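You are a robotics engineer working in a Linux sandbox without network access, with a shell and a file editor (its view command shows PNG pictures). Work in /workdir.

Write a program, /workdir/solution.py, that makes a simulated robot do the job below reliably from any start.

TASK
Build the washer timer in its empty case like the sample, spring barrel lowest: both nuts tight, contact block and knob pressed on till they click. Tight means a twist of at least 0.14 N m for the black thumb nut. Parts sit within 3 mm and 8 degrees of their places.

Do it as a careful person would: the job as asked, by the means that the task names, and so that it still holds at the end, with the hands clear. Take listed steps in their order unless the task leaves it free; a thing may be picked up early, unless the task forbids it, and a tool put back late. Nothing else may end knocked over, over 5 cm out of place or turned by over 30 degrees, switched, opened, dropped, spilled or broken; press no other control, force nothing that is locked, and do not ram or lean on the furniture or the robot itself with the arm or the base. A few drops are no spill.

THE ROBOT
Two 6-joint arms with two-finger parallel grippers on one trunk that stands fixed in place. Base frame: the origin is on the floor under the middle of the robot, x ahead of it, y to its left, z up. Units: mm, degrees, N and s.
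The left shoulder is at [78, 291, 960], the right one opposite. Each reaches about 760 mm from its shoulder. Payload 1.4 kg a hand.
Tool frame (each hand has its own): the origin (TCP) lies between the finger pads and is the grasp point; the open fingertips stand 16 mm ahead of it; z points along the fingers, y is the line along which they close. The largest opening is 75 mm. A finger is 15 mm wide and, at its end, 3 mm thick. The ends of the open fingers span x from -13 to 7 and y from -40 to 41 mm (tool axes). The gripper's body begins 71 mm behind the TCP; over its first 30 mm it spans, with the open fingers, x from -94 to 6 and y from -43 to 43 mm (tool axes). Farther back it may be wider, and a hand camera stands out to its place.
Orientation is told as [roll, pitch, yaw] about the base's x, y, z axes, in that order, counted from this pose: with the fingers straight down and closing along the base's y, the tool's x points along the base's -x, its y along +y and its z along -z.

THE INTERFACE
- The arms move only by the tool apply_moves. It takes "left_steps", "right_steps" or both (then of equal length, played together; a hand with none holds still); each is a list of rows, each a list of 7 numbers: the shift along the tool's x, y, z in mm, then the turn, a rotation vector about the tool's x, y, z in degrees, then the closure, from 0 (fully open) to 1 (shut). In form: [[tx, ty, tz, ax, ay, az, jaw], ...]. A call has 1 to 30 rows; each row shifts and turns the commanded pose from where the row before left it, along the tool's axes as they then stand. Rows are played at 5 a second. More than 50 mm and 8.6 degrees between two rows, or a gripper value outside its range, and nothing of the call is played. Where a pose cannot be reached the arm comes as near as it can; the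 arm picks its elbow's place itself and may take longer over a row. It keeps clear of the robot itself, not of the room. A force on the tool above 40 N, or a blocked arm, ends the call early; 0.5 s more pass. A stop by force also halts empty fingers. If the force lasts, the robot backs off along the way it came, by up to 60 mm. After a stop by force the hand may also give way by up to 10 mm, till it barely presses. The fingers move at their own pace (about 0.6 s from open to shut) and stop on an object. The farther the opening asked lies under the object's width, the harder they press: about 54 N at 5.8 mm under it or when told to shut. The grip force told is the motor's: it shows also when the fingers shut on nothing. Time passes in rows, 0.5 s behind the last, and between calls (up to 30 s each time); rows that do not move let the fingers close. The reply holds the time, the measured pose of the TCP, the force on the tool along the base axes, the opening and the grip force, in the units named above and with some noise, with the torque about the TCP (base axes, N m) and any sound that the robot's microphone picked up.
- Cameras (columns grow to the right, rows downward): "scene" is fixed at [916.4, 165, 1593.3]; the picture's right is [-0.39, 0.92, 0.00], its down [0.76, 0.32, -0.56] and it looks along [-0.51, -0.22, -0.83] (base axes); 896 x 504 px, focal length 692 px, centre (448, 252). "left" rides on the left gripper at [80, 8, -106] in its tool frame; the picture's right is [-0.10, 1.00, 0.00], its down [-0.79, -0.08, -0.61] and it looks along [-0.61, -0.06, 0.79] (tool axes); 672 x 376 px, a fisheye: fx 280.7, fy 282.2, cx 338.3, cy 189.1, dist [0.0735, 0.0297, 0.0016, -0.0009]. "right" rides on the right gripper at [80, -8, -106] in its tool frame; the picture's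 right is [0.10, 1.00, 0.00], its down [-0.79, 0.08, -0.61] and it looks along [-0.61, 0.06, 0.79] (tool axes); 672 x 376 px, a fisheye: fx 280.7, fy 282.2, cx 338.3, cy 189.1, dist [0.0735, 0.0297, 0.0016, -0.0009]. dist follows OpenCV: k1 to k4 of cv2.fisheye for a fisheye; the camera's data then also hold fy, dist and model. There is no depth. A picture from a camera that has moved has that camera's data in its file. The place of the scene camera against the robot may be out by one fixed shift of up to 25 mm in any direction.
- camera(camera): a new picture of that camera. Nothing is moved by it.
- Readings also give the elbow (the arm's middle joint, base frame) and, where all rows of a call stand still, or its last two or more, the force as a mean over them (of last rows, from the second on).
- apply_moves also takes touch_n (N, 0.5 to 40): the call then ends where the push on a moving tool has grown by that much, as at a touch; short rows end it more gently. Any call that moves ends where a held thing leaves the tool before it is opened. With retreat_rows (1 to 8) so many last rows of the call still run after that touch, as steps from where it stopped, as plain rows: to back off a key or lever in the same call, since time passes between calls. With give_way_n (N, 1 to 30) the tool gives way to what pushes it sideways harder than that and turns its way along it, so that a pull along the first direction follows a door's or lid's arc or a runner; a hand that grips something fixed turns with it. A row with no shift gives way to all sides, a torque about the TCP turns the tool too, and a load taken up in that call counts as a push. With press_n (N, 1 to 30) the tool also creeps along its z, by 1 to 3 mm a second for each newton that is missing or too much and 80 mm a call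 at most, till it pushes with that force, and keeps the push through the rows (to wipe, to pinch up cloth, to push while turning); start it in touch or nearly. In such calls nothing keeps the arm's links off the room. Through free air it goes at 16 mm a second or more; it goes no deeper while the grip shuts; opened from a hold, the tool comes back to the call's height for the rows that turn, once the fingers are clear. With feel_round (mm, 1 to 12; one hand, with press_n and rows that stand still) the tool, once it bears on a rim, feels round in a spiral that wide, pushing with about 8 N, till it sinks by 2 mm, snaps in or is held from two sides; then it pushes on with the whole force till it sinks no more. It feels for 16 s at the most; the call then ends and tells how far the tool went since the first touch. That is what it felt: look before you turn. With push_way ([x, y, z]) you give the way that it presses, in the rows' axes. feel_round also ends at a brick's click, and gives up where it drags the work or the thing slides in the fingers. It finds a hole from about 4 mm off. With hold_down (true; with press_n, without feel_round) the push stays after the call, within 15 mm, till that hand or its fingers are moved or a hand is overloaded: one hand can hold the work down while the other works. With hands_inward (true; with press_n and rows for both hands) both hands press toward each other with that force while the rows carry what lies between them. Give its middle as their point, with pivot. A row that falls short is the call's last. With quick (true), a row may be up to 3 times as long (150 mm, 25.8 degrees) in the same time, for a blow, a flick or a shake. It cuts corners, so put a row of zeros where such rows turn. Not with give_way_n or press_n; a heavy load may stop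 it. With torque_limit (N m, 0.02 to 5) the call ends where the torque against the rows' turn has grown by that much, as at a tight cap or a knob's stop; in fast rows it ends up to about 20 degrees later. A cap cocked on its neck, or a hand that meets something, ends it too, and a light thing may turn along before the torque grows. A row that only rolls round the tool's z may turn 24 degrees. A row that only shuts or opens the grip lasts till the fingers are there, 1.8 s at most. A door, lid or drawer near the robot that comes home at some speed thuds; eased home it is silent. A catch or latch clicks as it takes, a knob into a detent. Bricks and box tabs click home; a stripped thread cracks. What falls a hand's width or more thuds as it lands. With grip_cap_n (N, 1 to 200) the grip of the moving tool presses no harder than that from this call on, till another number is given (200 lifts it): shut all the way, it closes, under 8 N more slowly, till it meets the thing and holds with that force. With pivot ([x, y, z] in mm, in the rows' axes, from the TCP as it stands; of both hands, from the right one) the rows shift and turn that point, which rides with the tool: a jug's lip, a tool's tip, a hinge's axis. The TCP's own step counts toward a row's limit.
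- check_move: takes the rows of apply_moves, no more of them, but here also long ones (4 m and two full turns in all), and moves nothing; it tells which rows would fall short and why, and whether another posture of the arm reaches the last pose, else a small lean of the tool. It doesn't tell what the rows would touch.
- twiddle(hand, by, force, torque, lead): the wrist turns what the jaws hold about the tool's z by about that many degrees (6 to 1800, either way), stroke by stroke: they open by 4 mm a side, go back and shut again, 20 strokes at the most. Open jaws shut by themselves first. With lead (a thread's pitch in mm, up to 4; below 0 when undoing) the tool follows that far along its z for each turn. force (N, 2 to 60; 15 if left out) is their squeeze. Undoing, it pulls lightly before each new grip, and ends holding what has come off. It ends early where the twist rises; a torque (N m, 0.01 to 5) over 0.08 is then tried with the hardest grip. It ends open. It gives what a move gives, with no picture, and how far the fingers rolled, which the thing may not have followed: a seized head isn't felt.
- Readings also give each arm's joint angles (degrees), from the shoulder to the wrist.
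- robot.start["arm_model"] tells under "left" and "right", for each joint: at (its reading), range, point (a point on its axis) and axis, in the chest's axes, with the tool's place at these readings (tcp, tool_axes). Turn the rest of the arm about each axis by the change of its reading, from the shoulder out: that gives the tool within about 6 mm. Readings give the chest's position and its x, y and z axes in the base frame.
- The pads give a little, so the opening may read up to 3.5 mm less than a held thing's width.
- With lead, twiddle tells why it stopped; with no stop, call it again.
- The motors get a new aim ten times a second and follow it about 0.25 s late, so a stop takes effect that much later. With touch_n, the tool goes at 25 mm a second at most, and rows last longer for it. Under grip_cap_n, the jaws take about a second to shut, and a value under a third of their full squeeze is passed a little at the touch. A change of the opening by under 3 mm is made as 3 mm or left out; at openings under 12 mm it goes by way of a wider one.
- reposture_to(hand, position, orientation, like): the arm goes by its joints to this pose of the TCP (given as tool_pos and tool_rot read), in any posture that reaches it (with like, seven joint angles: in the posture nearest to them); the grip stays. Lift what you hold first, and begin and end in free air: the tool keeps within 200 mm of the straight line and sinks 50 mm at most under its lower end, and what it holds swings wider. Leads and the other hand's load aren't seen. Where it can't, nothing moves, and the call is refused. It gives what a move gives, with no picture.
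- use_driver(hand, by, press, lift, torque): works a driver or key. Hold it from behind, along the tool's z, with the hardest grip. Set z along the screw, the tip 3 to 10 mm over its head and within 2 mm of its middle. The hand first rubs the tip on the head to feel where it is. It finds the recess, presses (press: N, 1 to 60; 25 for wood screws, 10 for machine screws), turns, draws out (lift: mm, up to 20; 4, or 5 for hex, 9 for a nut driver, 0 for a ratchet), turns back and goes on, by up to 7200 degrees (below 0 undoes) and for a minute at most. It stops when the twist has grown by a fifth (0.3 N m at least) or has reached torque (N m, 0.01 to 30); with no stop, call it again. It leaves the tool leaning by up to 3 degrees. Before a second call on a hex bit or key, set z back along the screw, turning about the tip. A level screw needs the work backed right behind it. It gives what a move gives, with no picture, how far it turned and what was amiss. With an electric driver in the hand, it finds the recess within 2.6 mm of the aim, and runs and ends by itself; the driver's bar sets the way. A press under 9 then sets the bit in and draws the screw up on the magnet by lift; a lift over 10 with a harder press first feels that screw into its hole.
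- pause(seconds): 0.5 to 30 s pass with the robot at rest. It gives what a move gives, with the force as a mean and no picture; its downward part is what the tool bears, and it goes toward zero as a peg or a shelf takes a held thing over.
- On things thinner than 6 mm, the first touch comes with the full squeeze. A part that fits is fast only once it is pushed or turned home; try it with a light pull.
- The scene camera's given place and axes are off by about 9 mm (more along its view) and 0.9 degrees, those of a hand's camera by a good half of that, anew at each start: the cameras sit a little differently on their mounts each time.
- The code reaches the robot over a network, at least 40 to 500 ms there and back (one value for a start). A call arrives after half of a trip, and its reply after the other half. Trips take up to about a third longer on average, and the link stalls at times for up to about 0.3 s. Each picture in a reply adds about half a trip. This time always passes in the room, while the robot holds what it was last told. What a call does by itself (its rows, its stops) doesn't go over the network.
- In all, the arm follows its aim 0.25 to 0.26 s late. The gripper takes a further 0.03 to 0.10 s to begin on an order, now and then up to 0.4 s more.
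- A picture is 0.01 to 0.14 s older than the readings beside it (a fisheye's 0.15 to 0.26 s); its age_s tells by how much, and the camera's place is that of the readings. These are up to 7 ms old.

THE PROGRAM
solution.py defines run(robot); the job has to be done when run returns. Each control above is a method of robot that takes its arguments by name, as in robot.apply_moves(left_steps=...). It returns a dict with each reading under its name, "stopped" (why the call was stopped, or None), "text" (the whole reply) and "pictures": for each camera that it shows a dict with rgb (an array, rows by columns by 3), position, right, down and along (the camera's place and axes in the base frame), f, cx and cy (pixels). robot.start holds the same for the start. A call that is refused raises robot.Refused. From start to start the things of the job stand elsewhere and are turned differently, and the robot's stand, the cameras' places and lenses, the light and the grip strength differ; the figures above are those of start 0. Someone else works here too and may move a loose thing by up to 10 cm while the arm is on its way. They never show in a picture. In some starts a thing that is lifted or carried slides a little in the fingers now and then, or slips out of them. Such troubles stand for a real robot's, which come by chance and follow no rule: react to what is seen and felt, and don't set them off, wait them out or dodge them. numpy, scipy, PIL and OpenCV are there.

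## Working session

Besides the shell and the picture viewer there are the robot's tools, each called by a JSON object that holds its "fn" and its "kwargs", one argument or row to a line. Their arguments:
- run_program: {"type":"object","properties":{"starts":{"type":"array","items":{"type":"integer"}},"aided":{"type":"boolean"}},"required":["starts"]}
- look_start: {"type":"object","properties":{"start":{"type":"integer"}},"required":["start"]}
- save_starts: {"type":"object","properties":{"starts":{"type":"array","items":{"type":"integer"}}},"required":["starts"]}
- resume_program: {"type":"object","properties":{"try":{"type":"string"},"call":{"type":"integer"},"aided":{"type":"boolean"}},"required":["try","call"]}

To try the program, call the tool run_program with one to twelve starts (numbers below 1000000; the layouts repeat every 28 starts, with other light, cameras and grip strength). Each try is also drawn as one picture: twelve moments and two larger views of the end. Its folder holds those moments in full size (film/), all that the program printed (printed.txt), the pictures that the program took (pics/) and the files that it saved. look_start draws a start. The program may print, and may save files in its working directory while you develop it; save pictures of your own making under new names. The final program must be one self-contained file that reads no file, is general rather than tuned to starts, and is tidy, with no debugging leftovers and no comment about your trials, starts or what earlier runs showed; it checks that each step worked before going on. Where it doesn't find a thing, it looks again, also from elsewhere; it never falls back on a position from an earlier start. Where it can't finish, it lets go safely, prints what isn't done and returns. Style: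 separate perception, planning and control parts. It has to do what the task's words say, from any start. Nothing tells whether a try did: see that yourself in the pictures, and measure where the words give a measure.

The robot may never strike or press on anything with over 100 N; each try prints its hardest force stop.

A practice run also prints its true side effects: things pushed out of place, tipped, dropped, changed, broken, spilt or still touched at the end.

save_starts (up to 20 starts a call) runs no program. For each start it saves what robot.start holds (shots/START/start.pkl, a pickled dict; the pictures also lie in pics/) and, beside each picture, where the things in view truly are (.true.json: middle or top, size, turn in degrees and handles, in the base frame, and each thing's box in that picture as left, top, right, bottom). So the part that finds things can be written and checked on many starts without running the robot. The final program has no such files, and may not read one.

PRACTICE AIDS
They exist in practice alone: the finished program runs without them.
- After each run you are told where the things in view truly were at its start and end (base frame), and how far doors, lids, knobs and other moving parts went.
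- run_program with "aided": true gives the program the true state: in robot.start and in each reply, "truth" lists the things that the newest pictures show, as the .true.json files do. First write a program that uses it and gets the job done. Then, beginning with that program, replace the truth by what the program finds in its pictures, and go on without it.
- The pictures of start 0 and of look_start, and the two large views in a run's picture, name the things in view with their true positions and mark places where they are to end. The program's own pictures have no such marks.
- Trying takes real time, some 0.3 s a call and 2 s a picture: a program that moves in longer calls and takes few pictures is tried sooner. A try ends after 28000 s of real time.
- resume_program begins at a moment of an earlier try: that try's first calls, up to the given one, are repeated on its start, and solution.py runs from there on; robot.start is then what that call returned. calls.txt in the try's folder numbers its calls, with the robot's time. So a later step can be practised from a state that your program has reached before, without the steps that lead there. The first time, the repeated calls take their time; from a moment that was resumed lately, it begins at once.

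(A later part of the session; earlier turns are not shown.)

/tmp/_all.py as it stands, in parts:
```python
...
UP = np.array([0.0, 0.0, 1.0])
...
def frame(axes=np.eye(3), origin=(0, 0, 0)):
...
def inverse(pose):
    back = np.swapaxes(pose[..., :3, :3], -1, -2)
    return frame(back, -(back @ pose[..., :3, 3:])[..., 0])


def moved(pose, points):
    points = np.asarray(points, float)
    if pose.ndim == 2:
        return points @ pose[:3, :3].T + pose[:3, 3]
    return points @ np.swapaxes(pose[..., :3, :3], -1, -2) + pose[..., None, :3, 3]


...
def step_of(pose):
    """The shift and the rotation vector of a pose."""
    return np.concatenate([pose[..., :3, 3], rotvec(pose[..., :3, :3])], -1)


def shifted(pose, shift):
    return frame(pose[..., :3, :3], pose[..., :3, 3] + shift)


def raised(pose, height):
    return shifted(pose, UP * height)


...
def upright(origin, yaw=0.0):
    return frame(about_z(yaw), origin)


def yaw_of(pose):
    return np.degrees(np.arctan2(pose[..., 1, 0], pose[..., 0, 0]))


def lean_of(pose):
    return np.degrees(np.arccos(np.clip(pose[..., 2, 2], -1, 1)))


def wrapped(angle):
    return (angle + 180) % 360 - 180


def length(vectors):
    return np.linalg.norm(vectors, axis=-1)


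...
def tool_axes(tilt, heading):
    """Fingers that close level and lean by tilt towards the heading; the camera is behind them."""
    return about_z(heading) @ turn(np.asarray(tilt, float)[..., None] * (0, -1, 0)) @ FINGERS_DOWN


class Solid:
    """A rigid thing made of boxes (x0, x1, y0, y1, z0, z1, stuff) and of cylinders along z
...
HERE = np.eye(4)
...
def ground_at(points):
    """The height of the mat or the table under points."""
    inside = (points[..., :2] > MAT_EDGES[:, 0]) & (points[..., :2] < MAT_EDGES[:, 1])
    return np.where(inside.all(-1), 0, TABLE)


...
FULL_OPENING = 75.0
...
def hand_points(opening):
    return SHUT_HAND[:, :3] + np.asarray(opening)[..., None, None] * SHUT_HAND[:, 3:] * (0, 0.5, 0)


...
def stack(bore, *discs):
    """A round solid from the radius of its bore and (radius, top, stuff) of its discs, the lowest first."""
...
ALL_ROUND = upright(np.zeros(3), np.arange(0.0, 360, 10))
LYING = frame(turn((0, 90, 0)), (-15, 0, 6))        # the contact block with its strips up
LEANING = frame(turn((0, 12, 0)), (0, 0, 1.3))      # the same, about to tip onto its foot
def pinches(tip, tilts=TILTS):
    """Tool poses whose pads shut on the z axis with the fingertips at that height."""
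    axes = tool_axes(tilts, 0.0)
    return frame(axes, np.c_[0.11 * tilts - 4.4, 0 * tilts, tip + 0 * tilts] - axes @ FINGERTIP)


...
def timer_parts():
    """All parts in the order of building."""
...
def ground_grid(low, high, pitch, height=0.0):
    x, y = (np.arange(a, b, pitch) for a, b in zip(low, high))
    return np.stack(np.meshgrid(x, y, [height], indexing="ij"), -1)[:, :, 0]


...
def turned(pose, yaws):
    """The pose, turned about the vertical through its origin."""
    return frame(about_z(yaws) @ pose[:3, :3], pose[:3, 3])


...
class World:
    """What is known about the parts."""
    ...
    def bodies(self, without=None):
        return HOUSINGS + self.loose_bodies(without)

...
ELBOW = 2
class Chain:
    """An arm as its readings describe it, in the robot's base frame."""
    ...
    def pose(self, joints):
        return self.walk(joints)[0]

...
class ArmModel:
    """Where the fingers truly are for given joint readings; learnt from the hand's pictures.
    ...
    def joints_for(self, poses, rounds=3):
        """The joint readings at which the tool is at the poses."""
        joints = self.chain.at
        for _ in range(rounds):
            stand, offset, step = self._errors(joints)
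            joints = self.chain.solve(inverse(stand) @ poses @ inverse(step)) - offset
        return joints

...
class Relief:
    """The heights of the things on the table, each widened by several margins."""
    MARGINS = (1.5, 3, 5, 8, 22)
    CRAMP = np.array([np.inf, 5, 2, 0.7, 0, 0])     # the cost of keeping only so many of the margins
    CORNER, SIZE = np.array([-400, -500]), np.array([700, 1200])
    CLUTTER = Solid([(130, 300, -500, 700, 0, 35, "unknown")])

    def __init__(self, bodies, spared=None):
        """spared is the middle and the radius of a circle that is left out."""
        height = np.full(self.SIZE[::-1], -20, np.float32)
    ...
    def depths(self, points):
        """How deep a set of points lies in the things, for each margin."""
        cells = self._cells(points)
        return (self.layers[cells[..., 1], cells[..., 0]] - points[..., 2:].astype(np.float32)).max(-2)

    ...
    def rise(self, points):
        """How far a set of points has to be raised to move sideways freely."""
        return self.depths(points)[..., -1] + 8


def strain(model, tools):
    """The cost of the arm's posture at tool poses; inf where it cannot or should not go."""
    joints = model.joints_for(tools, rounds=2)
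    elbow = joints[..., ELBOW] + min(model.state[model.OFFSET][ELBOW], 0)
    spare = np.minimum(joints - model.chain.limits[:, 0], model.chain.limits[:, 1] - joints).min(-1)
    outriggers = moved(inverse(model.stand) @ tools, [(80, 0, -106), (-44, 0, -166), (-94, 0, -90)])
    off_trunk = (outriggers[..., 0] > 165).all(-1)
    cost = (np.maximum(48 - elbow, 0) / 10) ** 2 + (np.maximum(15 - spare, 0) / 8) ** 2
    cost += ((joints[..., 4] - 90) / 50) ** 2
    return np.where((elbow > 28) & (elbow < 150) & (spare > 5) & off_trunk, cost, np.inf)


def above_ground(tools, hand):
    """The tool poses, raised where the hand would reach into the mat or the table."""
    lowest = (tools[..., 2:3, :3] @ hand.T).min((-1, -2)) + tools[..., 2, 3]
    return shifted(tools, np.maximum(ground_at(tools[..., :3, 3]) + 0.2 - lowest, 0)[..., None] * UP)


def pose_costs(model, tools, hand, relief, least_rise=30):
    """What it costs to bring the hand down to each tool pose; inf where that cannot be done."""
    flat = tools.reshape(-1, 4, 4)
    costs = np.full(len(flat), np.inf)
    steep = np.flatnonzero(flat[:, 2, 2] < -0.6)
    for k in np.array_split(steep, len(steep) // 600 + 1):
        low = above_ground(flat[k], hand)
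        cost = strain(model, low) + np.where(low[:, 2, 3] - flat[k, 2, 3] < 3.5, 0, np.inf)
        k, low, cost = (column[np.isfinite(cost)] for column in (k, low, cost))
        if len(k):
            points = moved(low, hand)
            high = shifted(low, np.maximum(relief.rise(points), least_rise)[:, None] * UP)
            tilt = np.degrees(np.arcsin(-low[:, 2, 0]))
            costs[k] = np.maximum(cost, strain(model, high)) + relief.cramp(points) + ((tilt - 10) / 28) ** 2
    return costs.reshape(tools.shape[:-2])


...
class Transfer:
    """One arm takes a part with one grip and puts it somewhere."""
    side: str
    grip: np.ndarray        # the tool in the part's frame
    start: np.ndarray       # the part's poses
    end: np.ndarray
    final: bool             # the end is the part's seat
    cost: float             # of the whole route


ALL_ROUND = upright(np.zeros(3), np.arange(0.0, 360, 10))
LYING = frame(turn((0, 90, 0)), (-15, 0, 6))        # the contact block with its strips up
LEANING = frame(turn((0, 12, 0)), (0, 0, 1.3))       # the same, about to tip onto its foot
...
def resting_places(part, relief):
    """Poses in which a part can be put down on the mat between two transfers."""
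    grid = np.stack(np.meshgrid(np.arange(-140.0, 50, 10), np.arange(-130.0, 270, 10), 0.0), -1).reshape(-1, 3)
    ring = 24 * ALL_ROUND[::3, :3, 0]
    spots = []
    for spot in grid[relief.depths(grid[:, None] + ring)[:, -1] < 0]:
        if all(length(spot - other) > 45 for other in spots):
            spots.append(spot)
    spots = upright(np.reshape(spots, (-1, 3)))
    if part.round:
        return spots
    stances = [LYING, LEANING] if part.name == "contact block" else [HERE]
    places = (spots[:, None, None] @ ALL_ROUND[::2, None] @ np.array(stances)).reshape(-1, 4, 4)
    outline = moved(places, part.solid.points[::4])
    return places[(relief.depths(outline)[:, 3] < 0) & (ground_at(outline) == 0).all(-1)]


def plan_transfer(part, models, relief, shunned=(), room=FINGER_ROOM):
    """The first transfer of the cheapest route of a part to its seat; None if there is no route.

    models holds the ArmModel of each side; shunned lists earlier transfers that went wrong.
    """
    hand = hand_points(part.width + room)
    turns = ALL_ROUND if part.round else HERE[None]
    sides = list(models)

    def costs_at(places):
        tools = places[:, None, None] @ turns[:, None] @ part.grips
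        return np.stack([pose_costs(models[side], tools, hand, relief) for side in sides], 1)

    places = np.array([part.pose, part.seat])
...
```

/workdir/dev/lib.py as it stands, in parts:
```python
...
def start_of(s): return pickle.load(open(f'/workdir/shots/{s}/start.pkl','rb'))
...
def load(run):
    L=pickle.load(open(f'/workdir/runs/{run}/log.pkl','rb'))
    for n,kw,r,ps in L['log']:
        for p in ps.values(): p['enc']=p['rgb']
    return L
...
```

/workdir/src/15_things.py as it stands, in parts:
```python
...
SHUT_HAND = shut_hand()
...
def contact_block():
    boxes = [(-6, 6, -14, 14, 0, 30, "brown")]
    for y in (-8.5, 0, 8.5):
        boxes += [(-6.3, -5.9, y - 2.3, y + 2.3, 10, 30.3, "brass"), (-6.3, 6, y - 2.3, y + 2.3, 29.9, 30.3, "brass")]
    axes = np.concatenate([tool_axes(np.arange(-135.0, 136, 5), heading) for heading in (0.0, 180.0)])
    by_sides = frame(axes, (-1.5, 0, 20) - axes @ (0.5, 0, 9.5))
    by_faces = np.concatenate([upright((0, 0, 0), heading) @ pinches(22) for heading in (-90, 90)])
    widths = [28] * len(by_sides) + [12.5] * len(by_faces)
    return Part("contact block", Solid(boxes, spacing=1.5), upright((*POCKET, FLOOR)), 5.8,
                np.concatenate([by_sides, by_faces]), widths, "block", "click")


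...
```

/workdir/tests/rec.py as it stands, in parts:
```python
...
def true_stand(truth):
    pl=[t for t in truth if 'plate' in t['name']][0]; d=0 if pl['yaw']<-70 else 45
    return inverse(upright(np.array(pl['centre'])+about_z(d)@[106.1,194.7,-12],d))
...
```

```bash
cd /workdir; cat > src/35_planning.py <<'EOF'
# ======================================================================================
# Planning: room for the hand, grips and routes
# ======================================================================================

class Relief:
    """The heights of the things on the table, each widened by several margins."""
    MARGINS = (1.5, 3, 5, 8, 22)
    CRAMP = np.array([np.inf, 5, 2, 0.7, 0, 0])     # the cost of keeping only so many of the margins
    CORNER, SIZE = np.array([-400, -500]), np.array([700, 1200])
    CLUTTER = Solid([(130, 300, -500, 700, 0, 35, "unknown")])

    def __init__(self, bodies, part=None):
        """The pin or shaft that goes through the part is left out."""
        height = np.full(self.SIZE[::-1], -20, np.float32)
        hulls = [moved(pose, hull) for solid, pose in (*bodies, (self.CLUTTER, HERE)) for hull in solid.hulls()]
        for hull in sorted(hulls, key=lambda points: points[:, 2].max()):
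            if hull[:, 2].max() > 0.5:
                cv2.fillConvexPoly(height, cv2.convexHull(self._cells(hull)), float(hull[:, 2].max()))
        if part is not None and part.round:
            cv2.circle(height, self._cells(part.seat[:3, 3]).tolist(), int(part.widths[0] / 2 - 1), -20, -1)
        discs = (cv2.getStructuringElement(cv2.MORPH_ELLIPSE, (2 * int(m) + 1,) * 2) for m in self.MARGINS)
        self.layers = np.stack([cv2.dilate(height, disc) for disc in discs], -1)
        self.layers[..., -1] = np.maximum(self.layers[..., -1], 12)

    def _cells(self, points):
        return np.clip(np.round(points[..., :2]) - self.CORNER, 0, self.SIZE - 1).astype(np.int32)

    def depths(self, points):
        """How deep a set of points lies in the things, for each margin."""
        cells = self._cells(points)
        return (self.layers[cells[..., 1], cells[..., 0]] - points[..., 2:].astype(np.float32)).max(-2)

    def cramp(self, points):
        return self.CRAMP[(self.depths(points) < -1).sum(-1)]

    def rise(self, points):
        """How far a set of points has to be raised to move sideways freely."""
        return np.maximum(self.depths(points)[..., -1] + 8, 0)


def strain(model, tools):
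    """The cost of the arm's posture at tool poses; inf where it cannot or should not go."""
    joints = model.joints_for(tools, rounds=2)
    elbow = joints[..., ELBOW] + min(model.state[model.OFFSET][ELBOW], 0)
    spare = np.minimum(joints - model.chain.limits[:, 0], model.chain.limits[:, 1] - joints).min(-1)
    outriggers = moved(inverse(model.stand) @ tools, [(80, 0, -106), (-44, 0, -166), (-94, 0, -90)])
    off_trunk = (outriggers[..., 0] > 165).all(-1)
    cost = (np.maximum(48 - elbow, 0) / 10) ** 2 + (np.maximum(15 - spare, 0) / 8) ** 2
    cost += ((joints[..., 4] - 90) / 50) ** 2
    return np.where((elbow > 28) & (elbow < 150) & (spare > 5) & off_trunk, cost, np.inf)


def above_ground(tools, hand):
    """The tool poses, raised where the hand would reach into the mat or the table."""
    lowest = np.sum(tools[..., None, 2, :3] * hand, -1).min(-1) + tools[..., 2, 3]
    return shifted(tools, np.maximum(ground_at(tools[..., :3, 3]) + 0.2 - lowest, 0)[..., None] * UP)


def pose_costs(model, tools, openings, relief):
    """What it costs to bring the hand down to each tool pose; inf where that cannot be done."""
    flat, openings = tools.reshape(-1, 4, 4), np.broadcast_to(openings, tools.shape[:-2]).ravel()
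    costs = np.full(len(flat), np.inf)
    steep = np.flatnonzero((flat[:, 2, 2] < -0.6) & (np.abs(flat[:, 2, 1]) < 0.4))
    for k in np.array_split(steep, len(steep) // 600 + 1):
        cost = strain(model, flat[k])
        k, cost = k[np.isfinite(cost)], cost[np.isfinite(cost)]
        if len(k):
            hand = hand_points(openings[k])
            low = above_ground(flat[k], hand)
            points = moved(low, hand)
            high = shifted(low, np.maximum(relief.rise(points), 30)[:, None] * UP)
            tilt = np.degrees(np.arcsin(-low[:, 2, 0]))
            cost = np.maximum(cost, strain(model, high)) + relief.cramp(points) + ((tilt - 10) / 28) ** 2
            costs[k] = np.where(low[:, 2, 3] - flat[k, 2, 3] < 4, cost, np.inf)
    return costs.reshape(tools.shape[:-2])


@dataclass
class Transfer:
    """One arm takes a part with one grip and puts it somewhere."""
    side: str
    grip: np.ndarray        # the tool in the part's frame
    width: float
    start: np.ndarray       # the part's poses
    end: np.ndarray
    final: bool             # the end is the part's seat
    cost: float             # of the whole route


TRANSFER_COST = 3.0
FINGER_ROOM = 12.0      # how much wider than a part the fingers open around it


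def turns_of(part):
    return ALL_ROUND if part.round else HERE[None]


def grip_costs(part, places, models, relief):
    """The costs of holding a part, by place, arm, turn and grip."""
    tools = places[:, None, None] @ turns_of(part)[:, None] @ part.grips
    return np.stack([pose_costs(model, tools, part.widths + FINGER_ROOM, relief) for model in models.values()], 1)


def resting_places(part, relief):
    """Poses in which a part can be put down on the mat between two transfers."""
    grid = ground_grid((-140, -130), (50, 270), 10).reshape(-1, 3)
    spots = []
    for spot in grid[relief.depths(grid[:, None] + 36 * ALL_ROUND[:, :3, 0] * np.tile([1, 0.5], 18)[:, None])[:, 3] < 0]:
        if all(length(spot - other) > 45 for other in spots):
            spots.append(spot)
    spots = upright(np.reshape(spots, (-1, 3)))
    if part.round:
        return spots
    stances = [LYING, LEANING] if part.kind == "block" else [HERE]
    places = (spots[:, None, None] @ ALL_ROUND[::2, None] @ np.array(stances)).reshape(-1, 4, 4)
    outline = moved(places, part.solid.points[::4])
    return places[(relief.depths(outline)[:, 3] < 0) & (ground_at(outline) == 0).all(-1)]


def plan_transfer(part, models, relief, shunned=(), aside=False):
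    """The first transfer of the cheapest route of a part to its seat; None if there is no route.

    models holds the ArmModel of each side; shunned lists earlier transfers that went wrong; aside asks
    for a route by way of a resting place.
    """
    sides, turns = list(models), turns_of(part)
    places = np.array([part.pose, part.seat])
    costs = grip_costs(part, places, models, relief)
    if not part.round:
        square = np.abs(part.grips[:, :2, 1]).max(1) > 0.99
        costs[1] += np.where(square, (length(part.grips[:, :2, 3]) / 30) ** 2, np.inf)
    for transfer in shunned:
        for place, failed in enumerate((transfer.start, transfer.end)):
            off = step_of(inverse(failed @ transfer.grip) @ places[place] @ turns[:, None] @ part.grips)
            costs[place, sides.index(transfer.side)] += 2 * np.exp(-(length(off) / 25) ** 2)
    if aside or costs.min(2).sum(0).min() > TRANSFER_COST + 2:
        rests = resting_places(part, relief)
        rests = rests[length(step_of(inverse(part.pose) @ rests)) > 15]
        places = np.concatenate([places, rests])
        costs = np.concatenate([costs, grip_costs(part, rests, models, relief)])

    best = costs.min(2)
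    to_go = np.where(np.arange(len(places)) == 1, 0, np.inf)
    for _ in range(3):
        onward = (best + to_go[:, None, None]).min(0)
        to_go = np.minimum(to_go, (best + onward).min((1, 2)) + TRANSFER_COST)
    totals = best[0] + best + to_go[:, None, None] + TRANSFER_COST
    totals[:1 + aside] = np.inf
    if not np.isfinite(totals.min()):
        return None
    place, side, grip = np.unravel_index(totals.argmin(), totals.shape)
    start, end = (places[k] @ turns[costs[k, side, :, grip].argmin()] for k in (0, place))
    return Transfer(sides[side], part.grips[grip], part.widths[grip], start, end, place == 1, totals.min())


@dataclass
class Strokes:
    """How an arm turns a nut: with one grip, from the first heading down to the last."""
    side: str
    grip: np.ndarray
    first: float
    last: float


def plan_strokes(nut, models, relief):
    """The longest strokes that an arm can make on a nut on its stud; None if there are none."""
    headings = np.arange(-360.0, 360, 5)
    grips = pinches(5.5)
    tools = turned(nut.seat, headings)[:, None] @ grips
    best, strokes = 0, None
    for side, model in models.items():
        costs = pose_costs(model, tools, nut.widths[0] + FINGER_ROOM, relief)
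        for grip, cost in zip(grips, costs.T):
            for steps in range(6, 37, 2):
                worst = np.lib.stride_tricks.sliding_window_view(cost, steps + 1).max(1)
                worth = steps / (worst.min() + 4)
                if worth > best:
                    best, strokes = worth, Strokes(side, grip, *headings[worst.argmin() + np.array([steps, 0])])
    return strokes


def plan_view(model, mount, relief, target, distance, elevation, swing=0.0):
    """A tool pose whose camera looks at a target as nearly as the arm allows from a distance and an elevation;
    swing turns the line of sight away from that from the shoulder."""
    bearing = np.degrees(np.arctan2(*(target - moved(model.stand, model.chain.points[0]))[1::-1])) + swing
    changes = np.stack(np.meshgrid(np.arange(-40, 301, 20), np.arange(-30, 21, 5), np.arange(-60, 61, 10)), -1)
    farther, steeper, aside = changes.reshape(-1, 3).T
    axes = tool_axes(np.degrees(np.arcsin(mount[2, 2])) - elevation - steeper, bearing + aside)
    tools = frame(axes, target - (distance + farther)[:, None] * (axes @ mount[:3, 2]) - axes @ mount[:3, 3])
    costs = strain(model, tools) + (farther / 50) ** 2 + (steeper / 10) ** 2 + (aside / 20) ** 2
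    for k in np.argsort(costs):
        if not relief.rise(moved(raised(tools[k], -25), hand_points(FULL_OPENING))):
            return tools[k]


EOF
cat > dev/plans.py <<'EOF'
from lib import *
exec(open('/workdir/tests/rec.py').read())
def things(s):
    t={}
    for c in ['scene','left','right']:
        for th in json.load(open(f'/workdir/shots/{s}/pics/000_{c}.true.json'))['things']: t[(th['name'],tuple(th['centre']))]=th
    return list(t.values())
def true_parts(truth,stand):
    parts=timer_parts(); nuts=0
    for p in parts:
        ts=[t for t in truth if p.name in t['name']]; k=0
        if p.name=='thumb nut': k=nuts; nuts+=1
        if k>=len(ts): continue
        t=ts[k]; c=np.array(t['centre']); p.tilt=t.get('tilt',0)
        if p.name=='contact block': p.pose=stand@upright([*c[:2],c[2]-6],t['yaw']-90)@LYING
        elif p.name=='top plate': p.pose=stand@upright([*c[:2],t['foot_top_z'][0]],t['yaw']+90)
        else: p.pose=stand@upright([*c[:2],t['foot_top_z'][0]],t['yaw'])
    return parts
def desc(T): return f'{np.degrees(np.arcsin(-T[2,0])):.0f}/{wrapped(np.degrees(np.arctan2(T[1,1],T[0,1]))-90):.0f}'
def setup(s):
    S=start_of(s); truth=things(s); stand=true_stand(truth); W=World(); W.parts=true_parts(truth,stand)
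    return W,{h:ArmModel(Chain(S['arm_model'][h],np.array([0,0,960.])),stand) for h in ('left','right')},stand
if __name__=='__main__':
  for s in map(int,sys.argv[2:]):
    W,models,stand=setup(s); out=[]; t0=time.time()
    for i,p in enumerate(W.parts):
        o=p.name[:5]
        if str(i) in sys.argv[1].split(','):
          for n in range(5):
            rel=Relief(W.bodies(p),p); tr=plan_transfer(p,models,rel)
            if tr is None: o+=' NONE'; break
            o+=f' {tr.side[0].upper()}{tr.cost:.0f}[{desc(tr.start@tr.grip)}>{desc(tr.end@tr.grip)}]'+(f'y{tr.grip[1,3]:.0f}' if 'plate' in p.name else 't' if tr.width==12.5 else '')
            p.pose=tr.end if abs(lean_of(tr.end)-12)>1 else upright(tr.end[:3,3]*(1,1,0),yaw_of(tr.end))
            if tr.final: break
          if p.fastening=='thread': st=plan_strokes(p,models,Relief(W.bodies(p),p)); o+=f' ~{st.side[0]}{desc(st.grip)[:-2]}:{st.first-st.last:.0f}'
          out.append(o)
        p.pose=p.seat
    print(s,f'{time.time()-t0:.0f}s',' | '.join(out),flush=True)
EOF
cd dev; export OMP_NUM_THREADS=1; (python3 plans.py 6,8,9 $(seq 0 13) > /tmp/p1.txt &  python3 plans.py 6,8,9 $(seq 14 27) > /tmp/p2.txt; wait); cat /tmp/p1.txt /tmp/p2.txt | sed 's/thumb/N/g;s/conta/K/;s/ | /|/g'
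```

```text
0 5s K L12[30/-114>-48/-160] R3[20/20>20/0]|N R5[35/-23>35/-20] ~r45:80|N R6[35/-69>35/-10] ~l40:110
1 5s K NONE|N R4[30/22>30/-20] ~r45:100|N R4[30/35>30/-10] ~l25:140
2 4s K NONE|N L4[25/-73>25/-70] ~l40:110|N L3[10/-77>10/-60] ~l10:180
3 8s K L12[10/-32>10/-80] L9[50/-80>-40/-180]|N L4[25/-46>25/-70] ~l40:110|N L4[25/-5>25/-60] ~l10:180
4 9s K L12[10/-30>10/-120] R9[-40/-120>50/0]|N L5[35/-78>35/-70] ~l45:80|N NONE ~l20:150
5 7s K L12[10/-46>10/-60] R9[-40/120>50/0]|N L7[45/-65>45/-70] ~l45:30|N L4[25/-72>25/-60] ~l35:120
6 11s K L16[35/-33>35/-100] R9[-40/-100>50/0]|N L6[45/-83>45/-70] ~r45:50|N NONE ~l30:130
7 5s K NONE|N R4[30/-22>30/-10] ~r40:100|N L3[10/-93>10/-70] ~l10:180
8 12s K R13[10/41>10/40] R10[-30/40>48/20] R3[10/20>10/0]|N R3[10/-111>10/-10] ~r10:180|N R8[20/-90>20/10] ~r10:180
9 4s K L10[-40/-159>50/0]|N L5[35/-59>35/-70] ~l45:100|N L3[10/-54>10/-70] ~l10:180
10 5s K R10[45/9>-33/60] R4[10/-120>10/0]|N R4[25/11>25/-30] ~r40:110|N R3[20/-1>20/-10] ~r30:140
11 6s K R10[50/22>-28/-60] L3[10/-60>10/-180]|N R3[20/-9>20/-20] ~r30:130|N L3[10/-82>10/-80] ~l10:180
12 10s K L13[10/175>10/-100] R9[-40/80>50/0]|N R4[25/-44>25/-30] ~r40:110|N R3[20/10>20/-10] ~r30:140
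13 5s K L10[50/-22>-40/-180]|N L5[35/-76>35/-70] ~l45:90|N L4[30/-90>30/-70] ~l10:180
14 5s K L9[50/-28>-40/-180]|N L5[35/-98>35/-70] ~l45:80|N NONE ~l20:150
15 5s K R9[-40/145>50/0]|N R4[25/38>25/20] ~r10:180|N R3[15/24>15/30] ~r20:150
16 9s K L17[-30/17>-30/-140] L10[50/-140>-40/-180]|N R3[20/-6>20/-20] ~r30:130|N L3[10/-91>10/-80] ~l10:180
17 6s K L11[40/-31>-38/-120] R3[10/60>10/0]|N R3[10/36>10/20] ~r10:180|N R3[15/47>15/30] ~r20:150
18 11s K R12[10/22>10/80] R9[-40/80>50/0]|N R3[20/14>20/-20] ~r30:130|N R5[30/1>30/0] ~l10:180
19 6s K R10[-25/-85>53/40] R3[10/40>10/0]|N R3[10/37>10/20] ~r10:180|N R3[15/49>15/30] ~r20:150
20 7s K R12[45/-97>-33/-80] R4[15/100>15/0]|N R4[30/-1>30/-30] ~r45:100|N NONE ~r30:120
21 9s K R13[15/142>15/40] R10[-35/40>43/20] R3[10/20>10/0]|N NONE ~r10:180|N R3[10/3>10/-10] ~r10:180
22 5s K L10[50/-21>-40/-180]|N L5[35/-158>35/-70] ~l45:90|N L3[10/-85>10/-70] ~l10:180
23 6s K L11[45/-91>-33/-140] R3[10/40>10/0]|N R3[10/53>10/-10] ~r10:180|N R3[10/27>10/10] ~r10:180
24 6s K L10[-25/56>53/-60] R3[10/-60>10/0]|N R3[10/75>10/-10] ~r10:180|N R3[10/10>10/10] ~r10:180
25 6s K L9[-40/-25>50/0]|N L4[30/-52>30/-80] ~r40:100|N L3[5/-178>5/-70] ~l10:180
26 7s K R13[5/1>5/20] R10[-35/20>43/20] R3[10/20>10/0]|N R3[10/71>10/-30] ~r10:180|N R4[10/-43>10/-10] ~r10:180
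27 5s K L10[-25/-82>53/-80] R3[20/-80>20/0]|N R4[30/3>30/-20] ~r45:100|N R4[25/-25>25/-10] ~l25:140
```

```bash
cd /workdir; python3 - <<'EOF'
p='src/15_things.py'; s=open(p).read()
s=s.replace('''    by_faces = np.concatenate([upright((0, 0, 0), heading) @ pinches(22) for heading in (-90, 90)])
    widths = [28] * len(by_sides) + [12.5] * len(by_faces)''','''    by_ends = np.concatenate([inverse(LYING) @ upright((0, 0, 0), heading) @ pinches(3) for heading in (-90, 90)])
    widths = [28] * len(by_sides) + [30.3] * len(by_ends)''').replace("[by_sides, by_faces]","[by_sides, by_ends]")
open(p,'w').write(s)
p='src/35_planning.py'; s=open(p).read()
s=s.replace('''            costs[k] = np.where(low''','''            cost += (np.maximum(18 - points[:, SHUT_HAND[:, 3] == 0, 2].min(1), 0) / 10) ** 2
            costs[k] = np.where(low''')
s=s.replace('''        costs[1] += np.where(square, (length(part.grips[:, :2, 3]) / 30) ** 2, np.inf)''','''        awkward = (length(part.grips[:, :2, 3]) / 30) ** 2 + (part.kind == "block") * (part.grips[:, 2, 0] / 0.55) ** 4
        costs[1] += np.where(square, awkward, np.inf)''')
open(p,'w').write(s)
p='dev/plans.py'; s=open(p).read()
s=s.replace("'t' if tr.width==12.5","'e' if tr.width==30.3").replace("        o=p.name[:5]\n","        o=p.name[:5]+f'({p.pose[0,3]:.0f},{p.pose[1,3]:.0f})'\n")
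open(p,'w').write(s)
EOF
cd dev; export OMP_NUM_THREADS=1; (python3 plans.py 6 $(seq 0 13) > /tmp/p1.txt &  python3 plans.py 6 $(seq 14 27) > /tmp/p2.txt; wait); cat /tmp/p1.txt /tmp/p2.txt | sed 's/thumb/N/g;s/conta/K/;s/ | /|/g'
```

```text
0 9s K(65,244) L14[10/-24>10/-110]e L11[-30/-20>48/-80] R4[20/-80>20/0]
1 10s K(-77,-4) R14[15/9>15/-30]e L10[-30/-120>48/-80] R4[20/-80>20/0]
2 8s K(-75,-38) L14[15/-7>15/-150]e L10[-30/-60>48/-60] L3[10/-60>10/0]
3 8s K(40,362) L13[10/58>10/-150]e L10[-30/-60>48/-80] L3[10/-80>10/0]
4 8s K(-82,172) L14[10/-30>10/-60] L11[-30/-60>48/-60] L4[20/-60>20/0]
5 4s K(-142,173) L14[40/-46>-38/-160] R7[40/20>40/0]
6 10s K(-95,4) R18[35/-33>35/0] L12[-30/0>48/-80] R5[30/-80>30/0]
7 9s K(-80,46) R15[25/18>25/10]e L10[-30/-80>48/-80] L3[10/-80>10/0]
8 11s K(-130,-89) R13[10/41>10/40] R10[-30/40>48/20] R3[10/20>10/0]
9 4s K(-135,215) L10[-30/-159>48/-80] L3[10/-80>10/0]
10 5s K(87,130) R11[40/9>-38/60] R4[10/-120>10/0]
11 5s K(-25,305) R11[40/22>-38/-60] L3[10/-60>10/-180]
12 10s K(-87,102) L13[10/-95>10/-110]e L10[-30/-20>48/-80] R3[10/-80>10/0]
13 4s K(-57,115) L11[40/-22>-38/-40] L3[5/-40>5/-180]
14 4s K(79,257) L11[40/-28>-38/-20] L4[-5/-20>-5/-180]
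15 4s K(-40,107) R10[-30/145>48/40] R3[10/40>10/0]
16 9s K(-51,328) R14[25/107>25/10]e L10[40/-80>-38/-120] R3[10/60>10/0]
17 5s K(79,254) L11[40/-31>-38/-120] R3[10/60>10/0]
18 11s K(-165,-7) R13[10/22>10/-80] L10[-30/-80>48/-100] L3[10/-100>10/0]
19 5s K(-123,-41) R10[-30/-85>48/40] R3[10/40>10/0]
20 5s K(-92,-72) R12[40/-97>-38/-80] R4[15/100>15/0]
21 7s K(-102,279) R13[10/52>10/-50]e R10[-35/40>43/20] R3[10/20>10/0]
22 5s K(-137,165) L11[-30/159>48/-60] L3[15/-60>15/0]
23 5s K(36,278) L11[40/-91>-38/-140] R3[10/40>10/0]
24 5s K(-39,158) L10[-30/56>48/-60] R3[10/-60>10/0]
25 5s K(-64,411) L10[-30/-25>48/-80] L3[10/-80>10/0]
26 7s K(-103,71) R13[5/1>5/20] R10[-35/20>43/20] R3[10/20>10/0]
27 5s K(-78,278) R11[-30/-82>48/-20] R3[20/-20>20/0]
```

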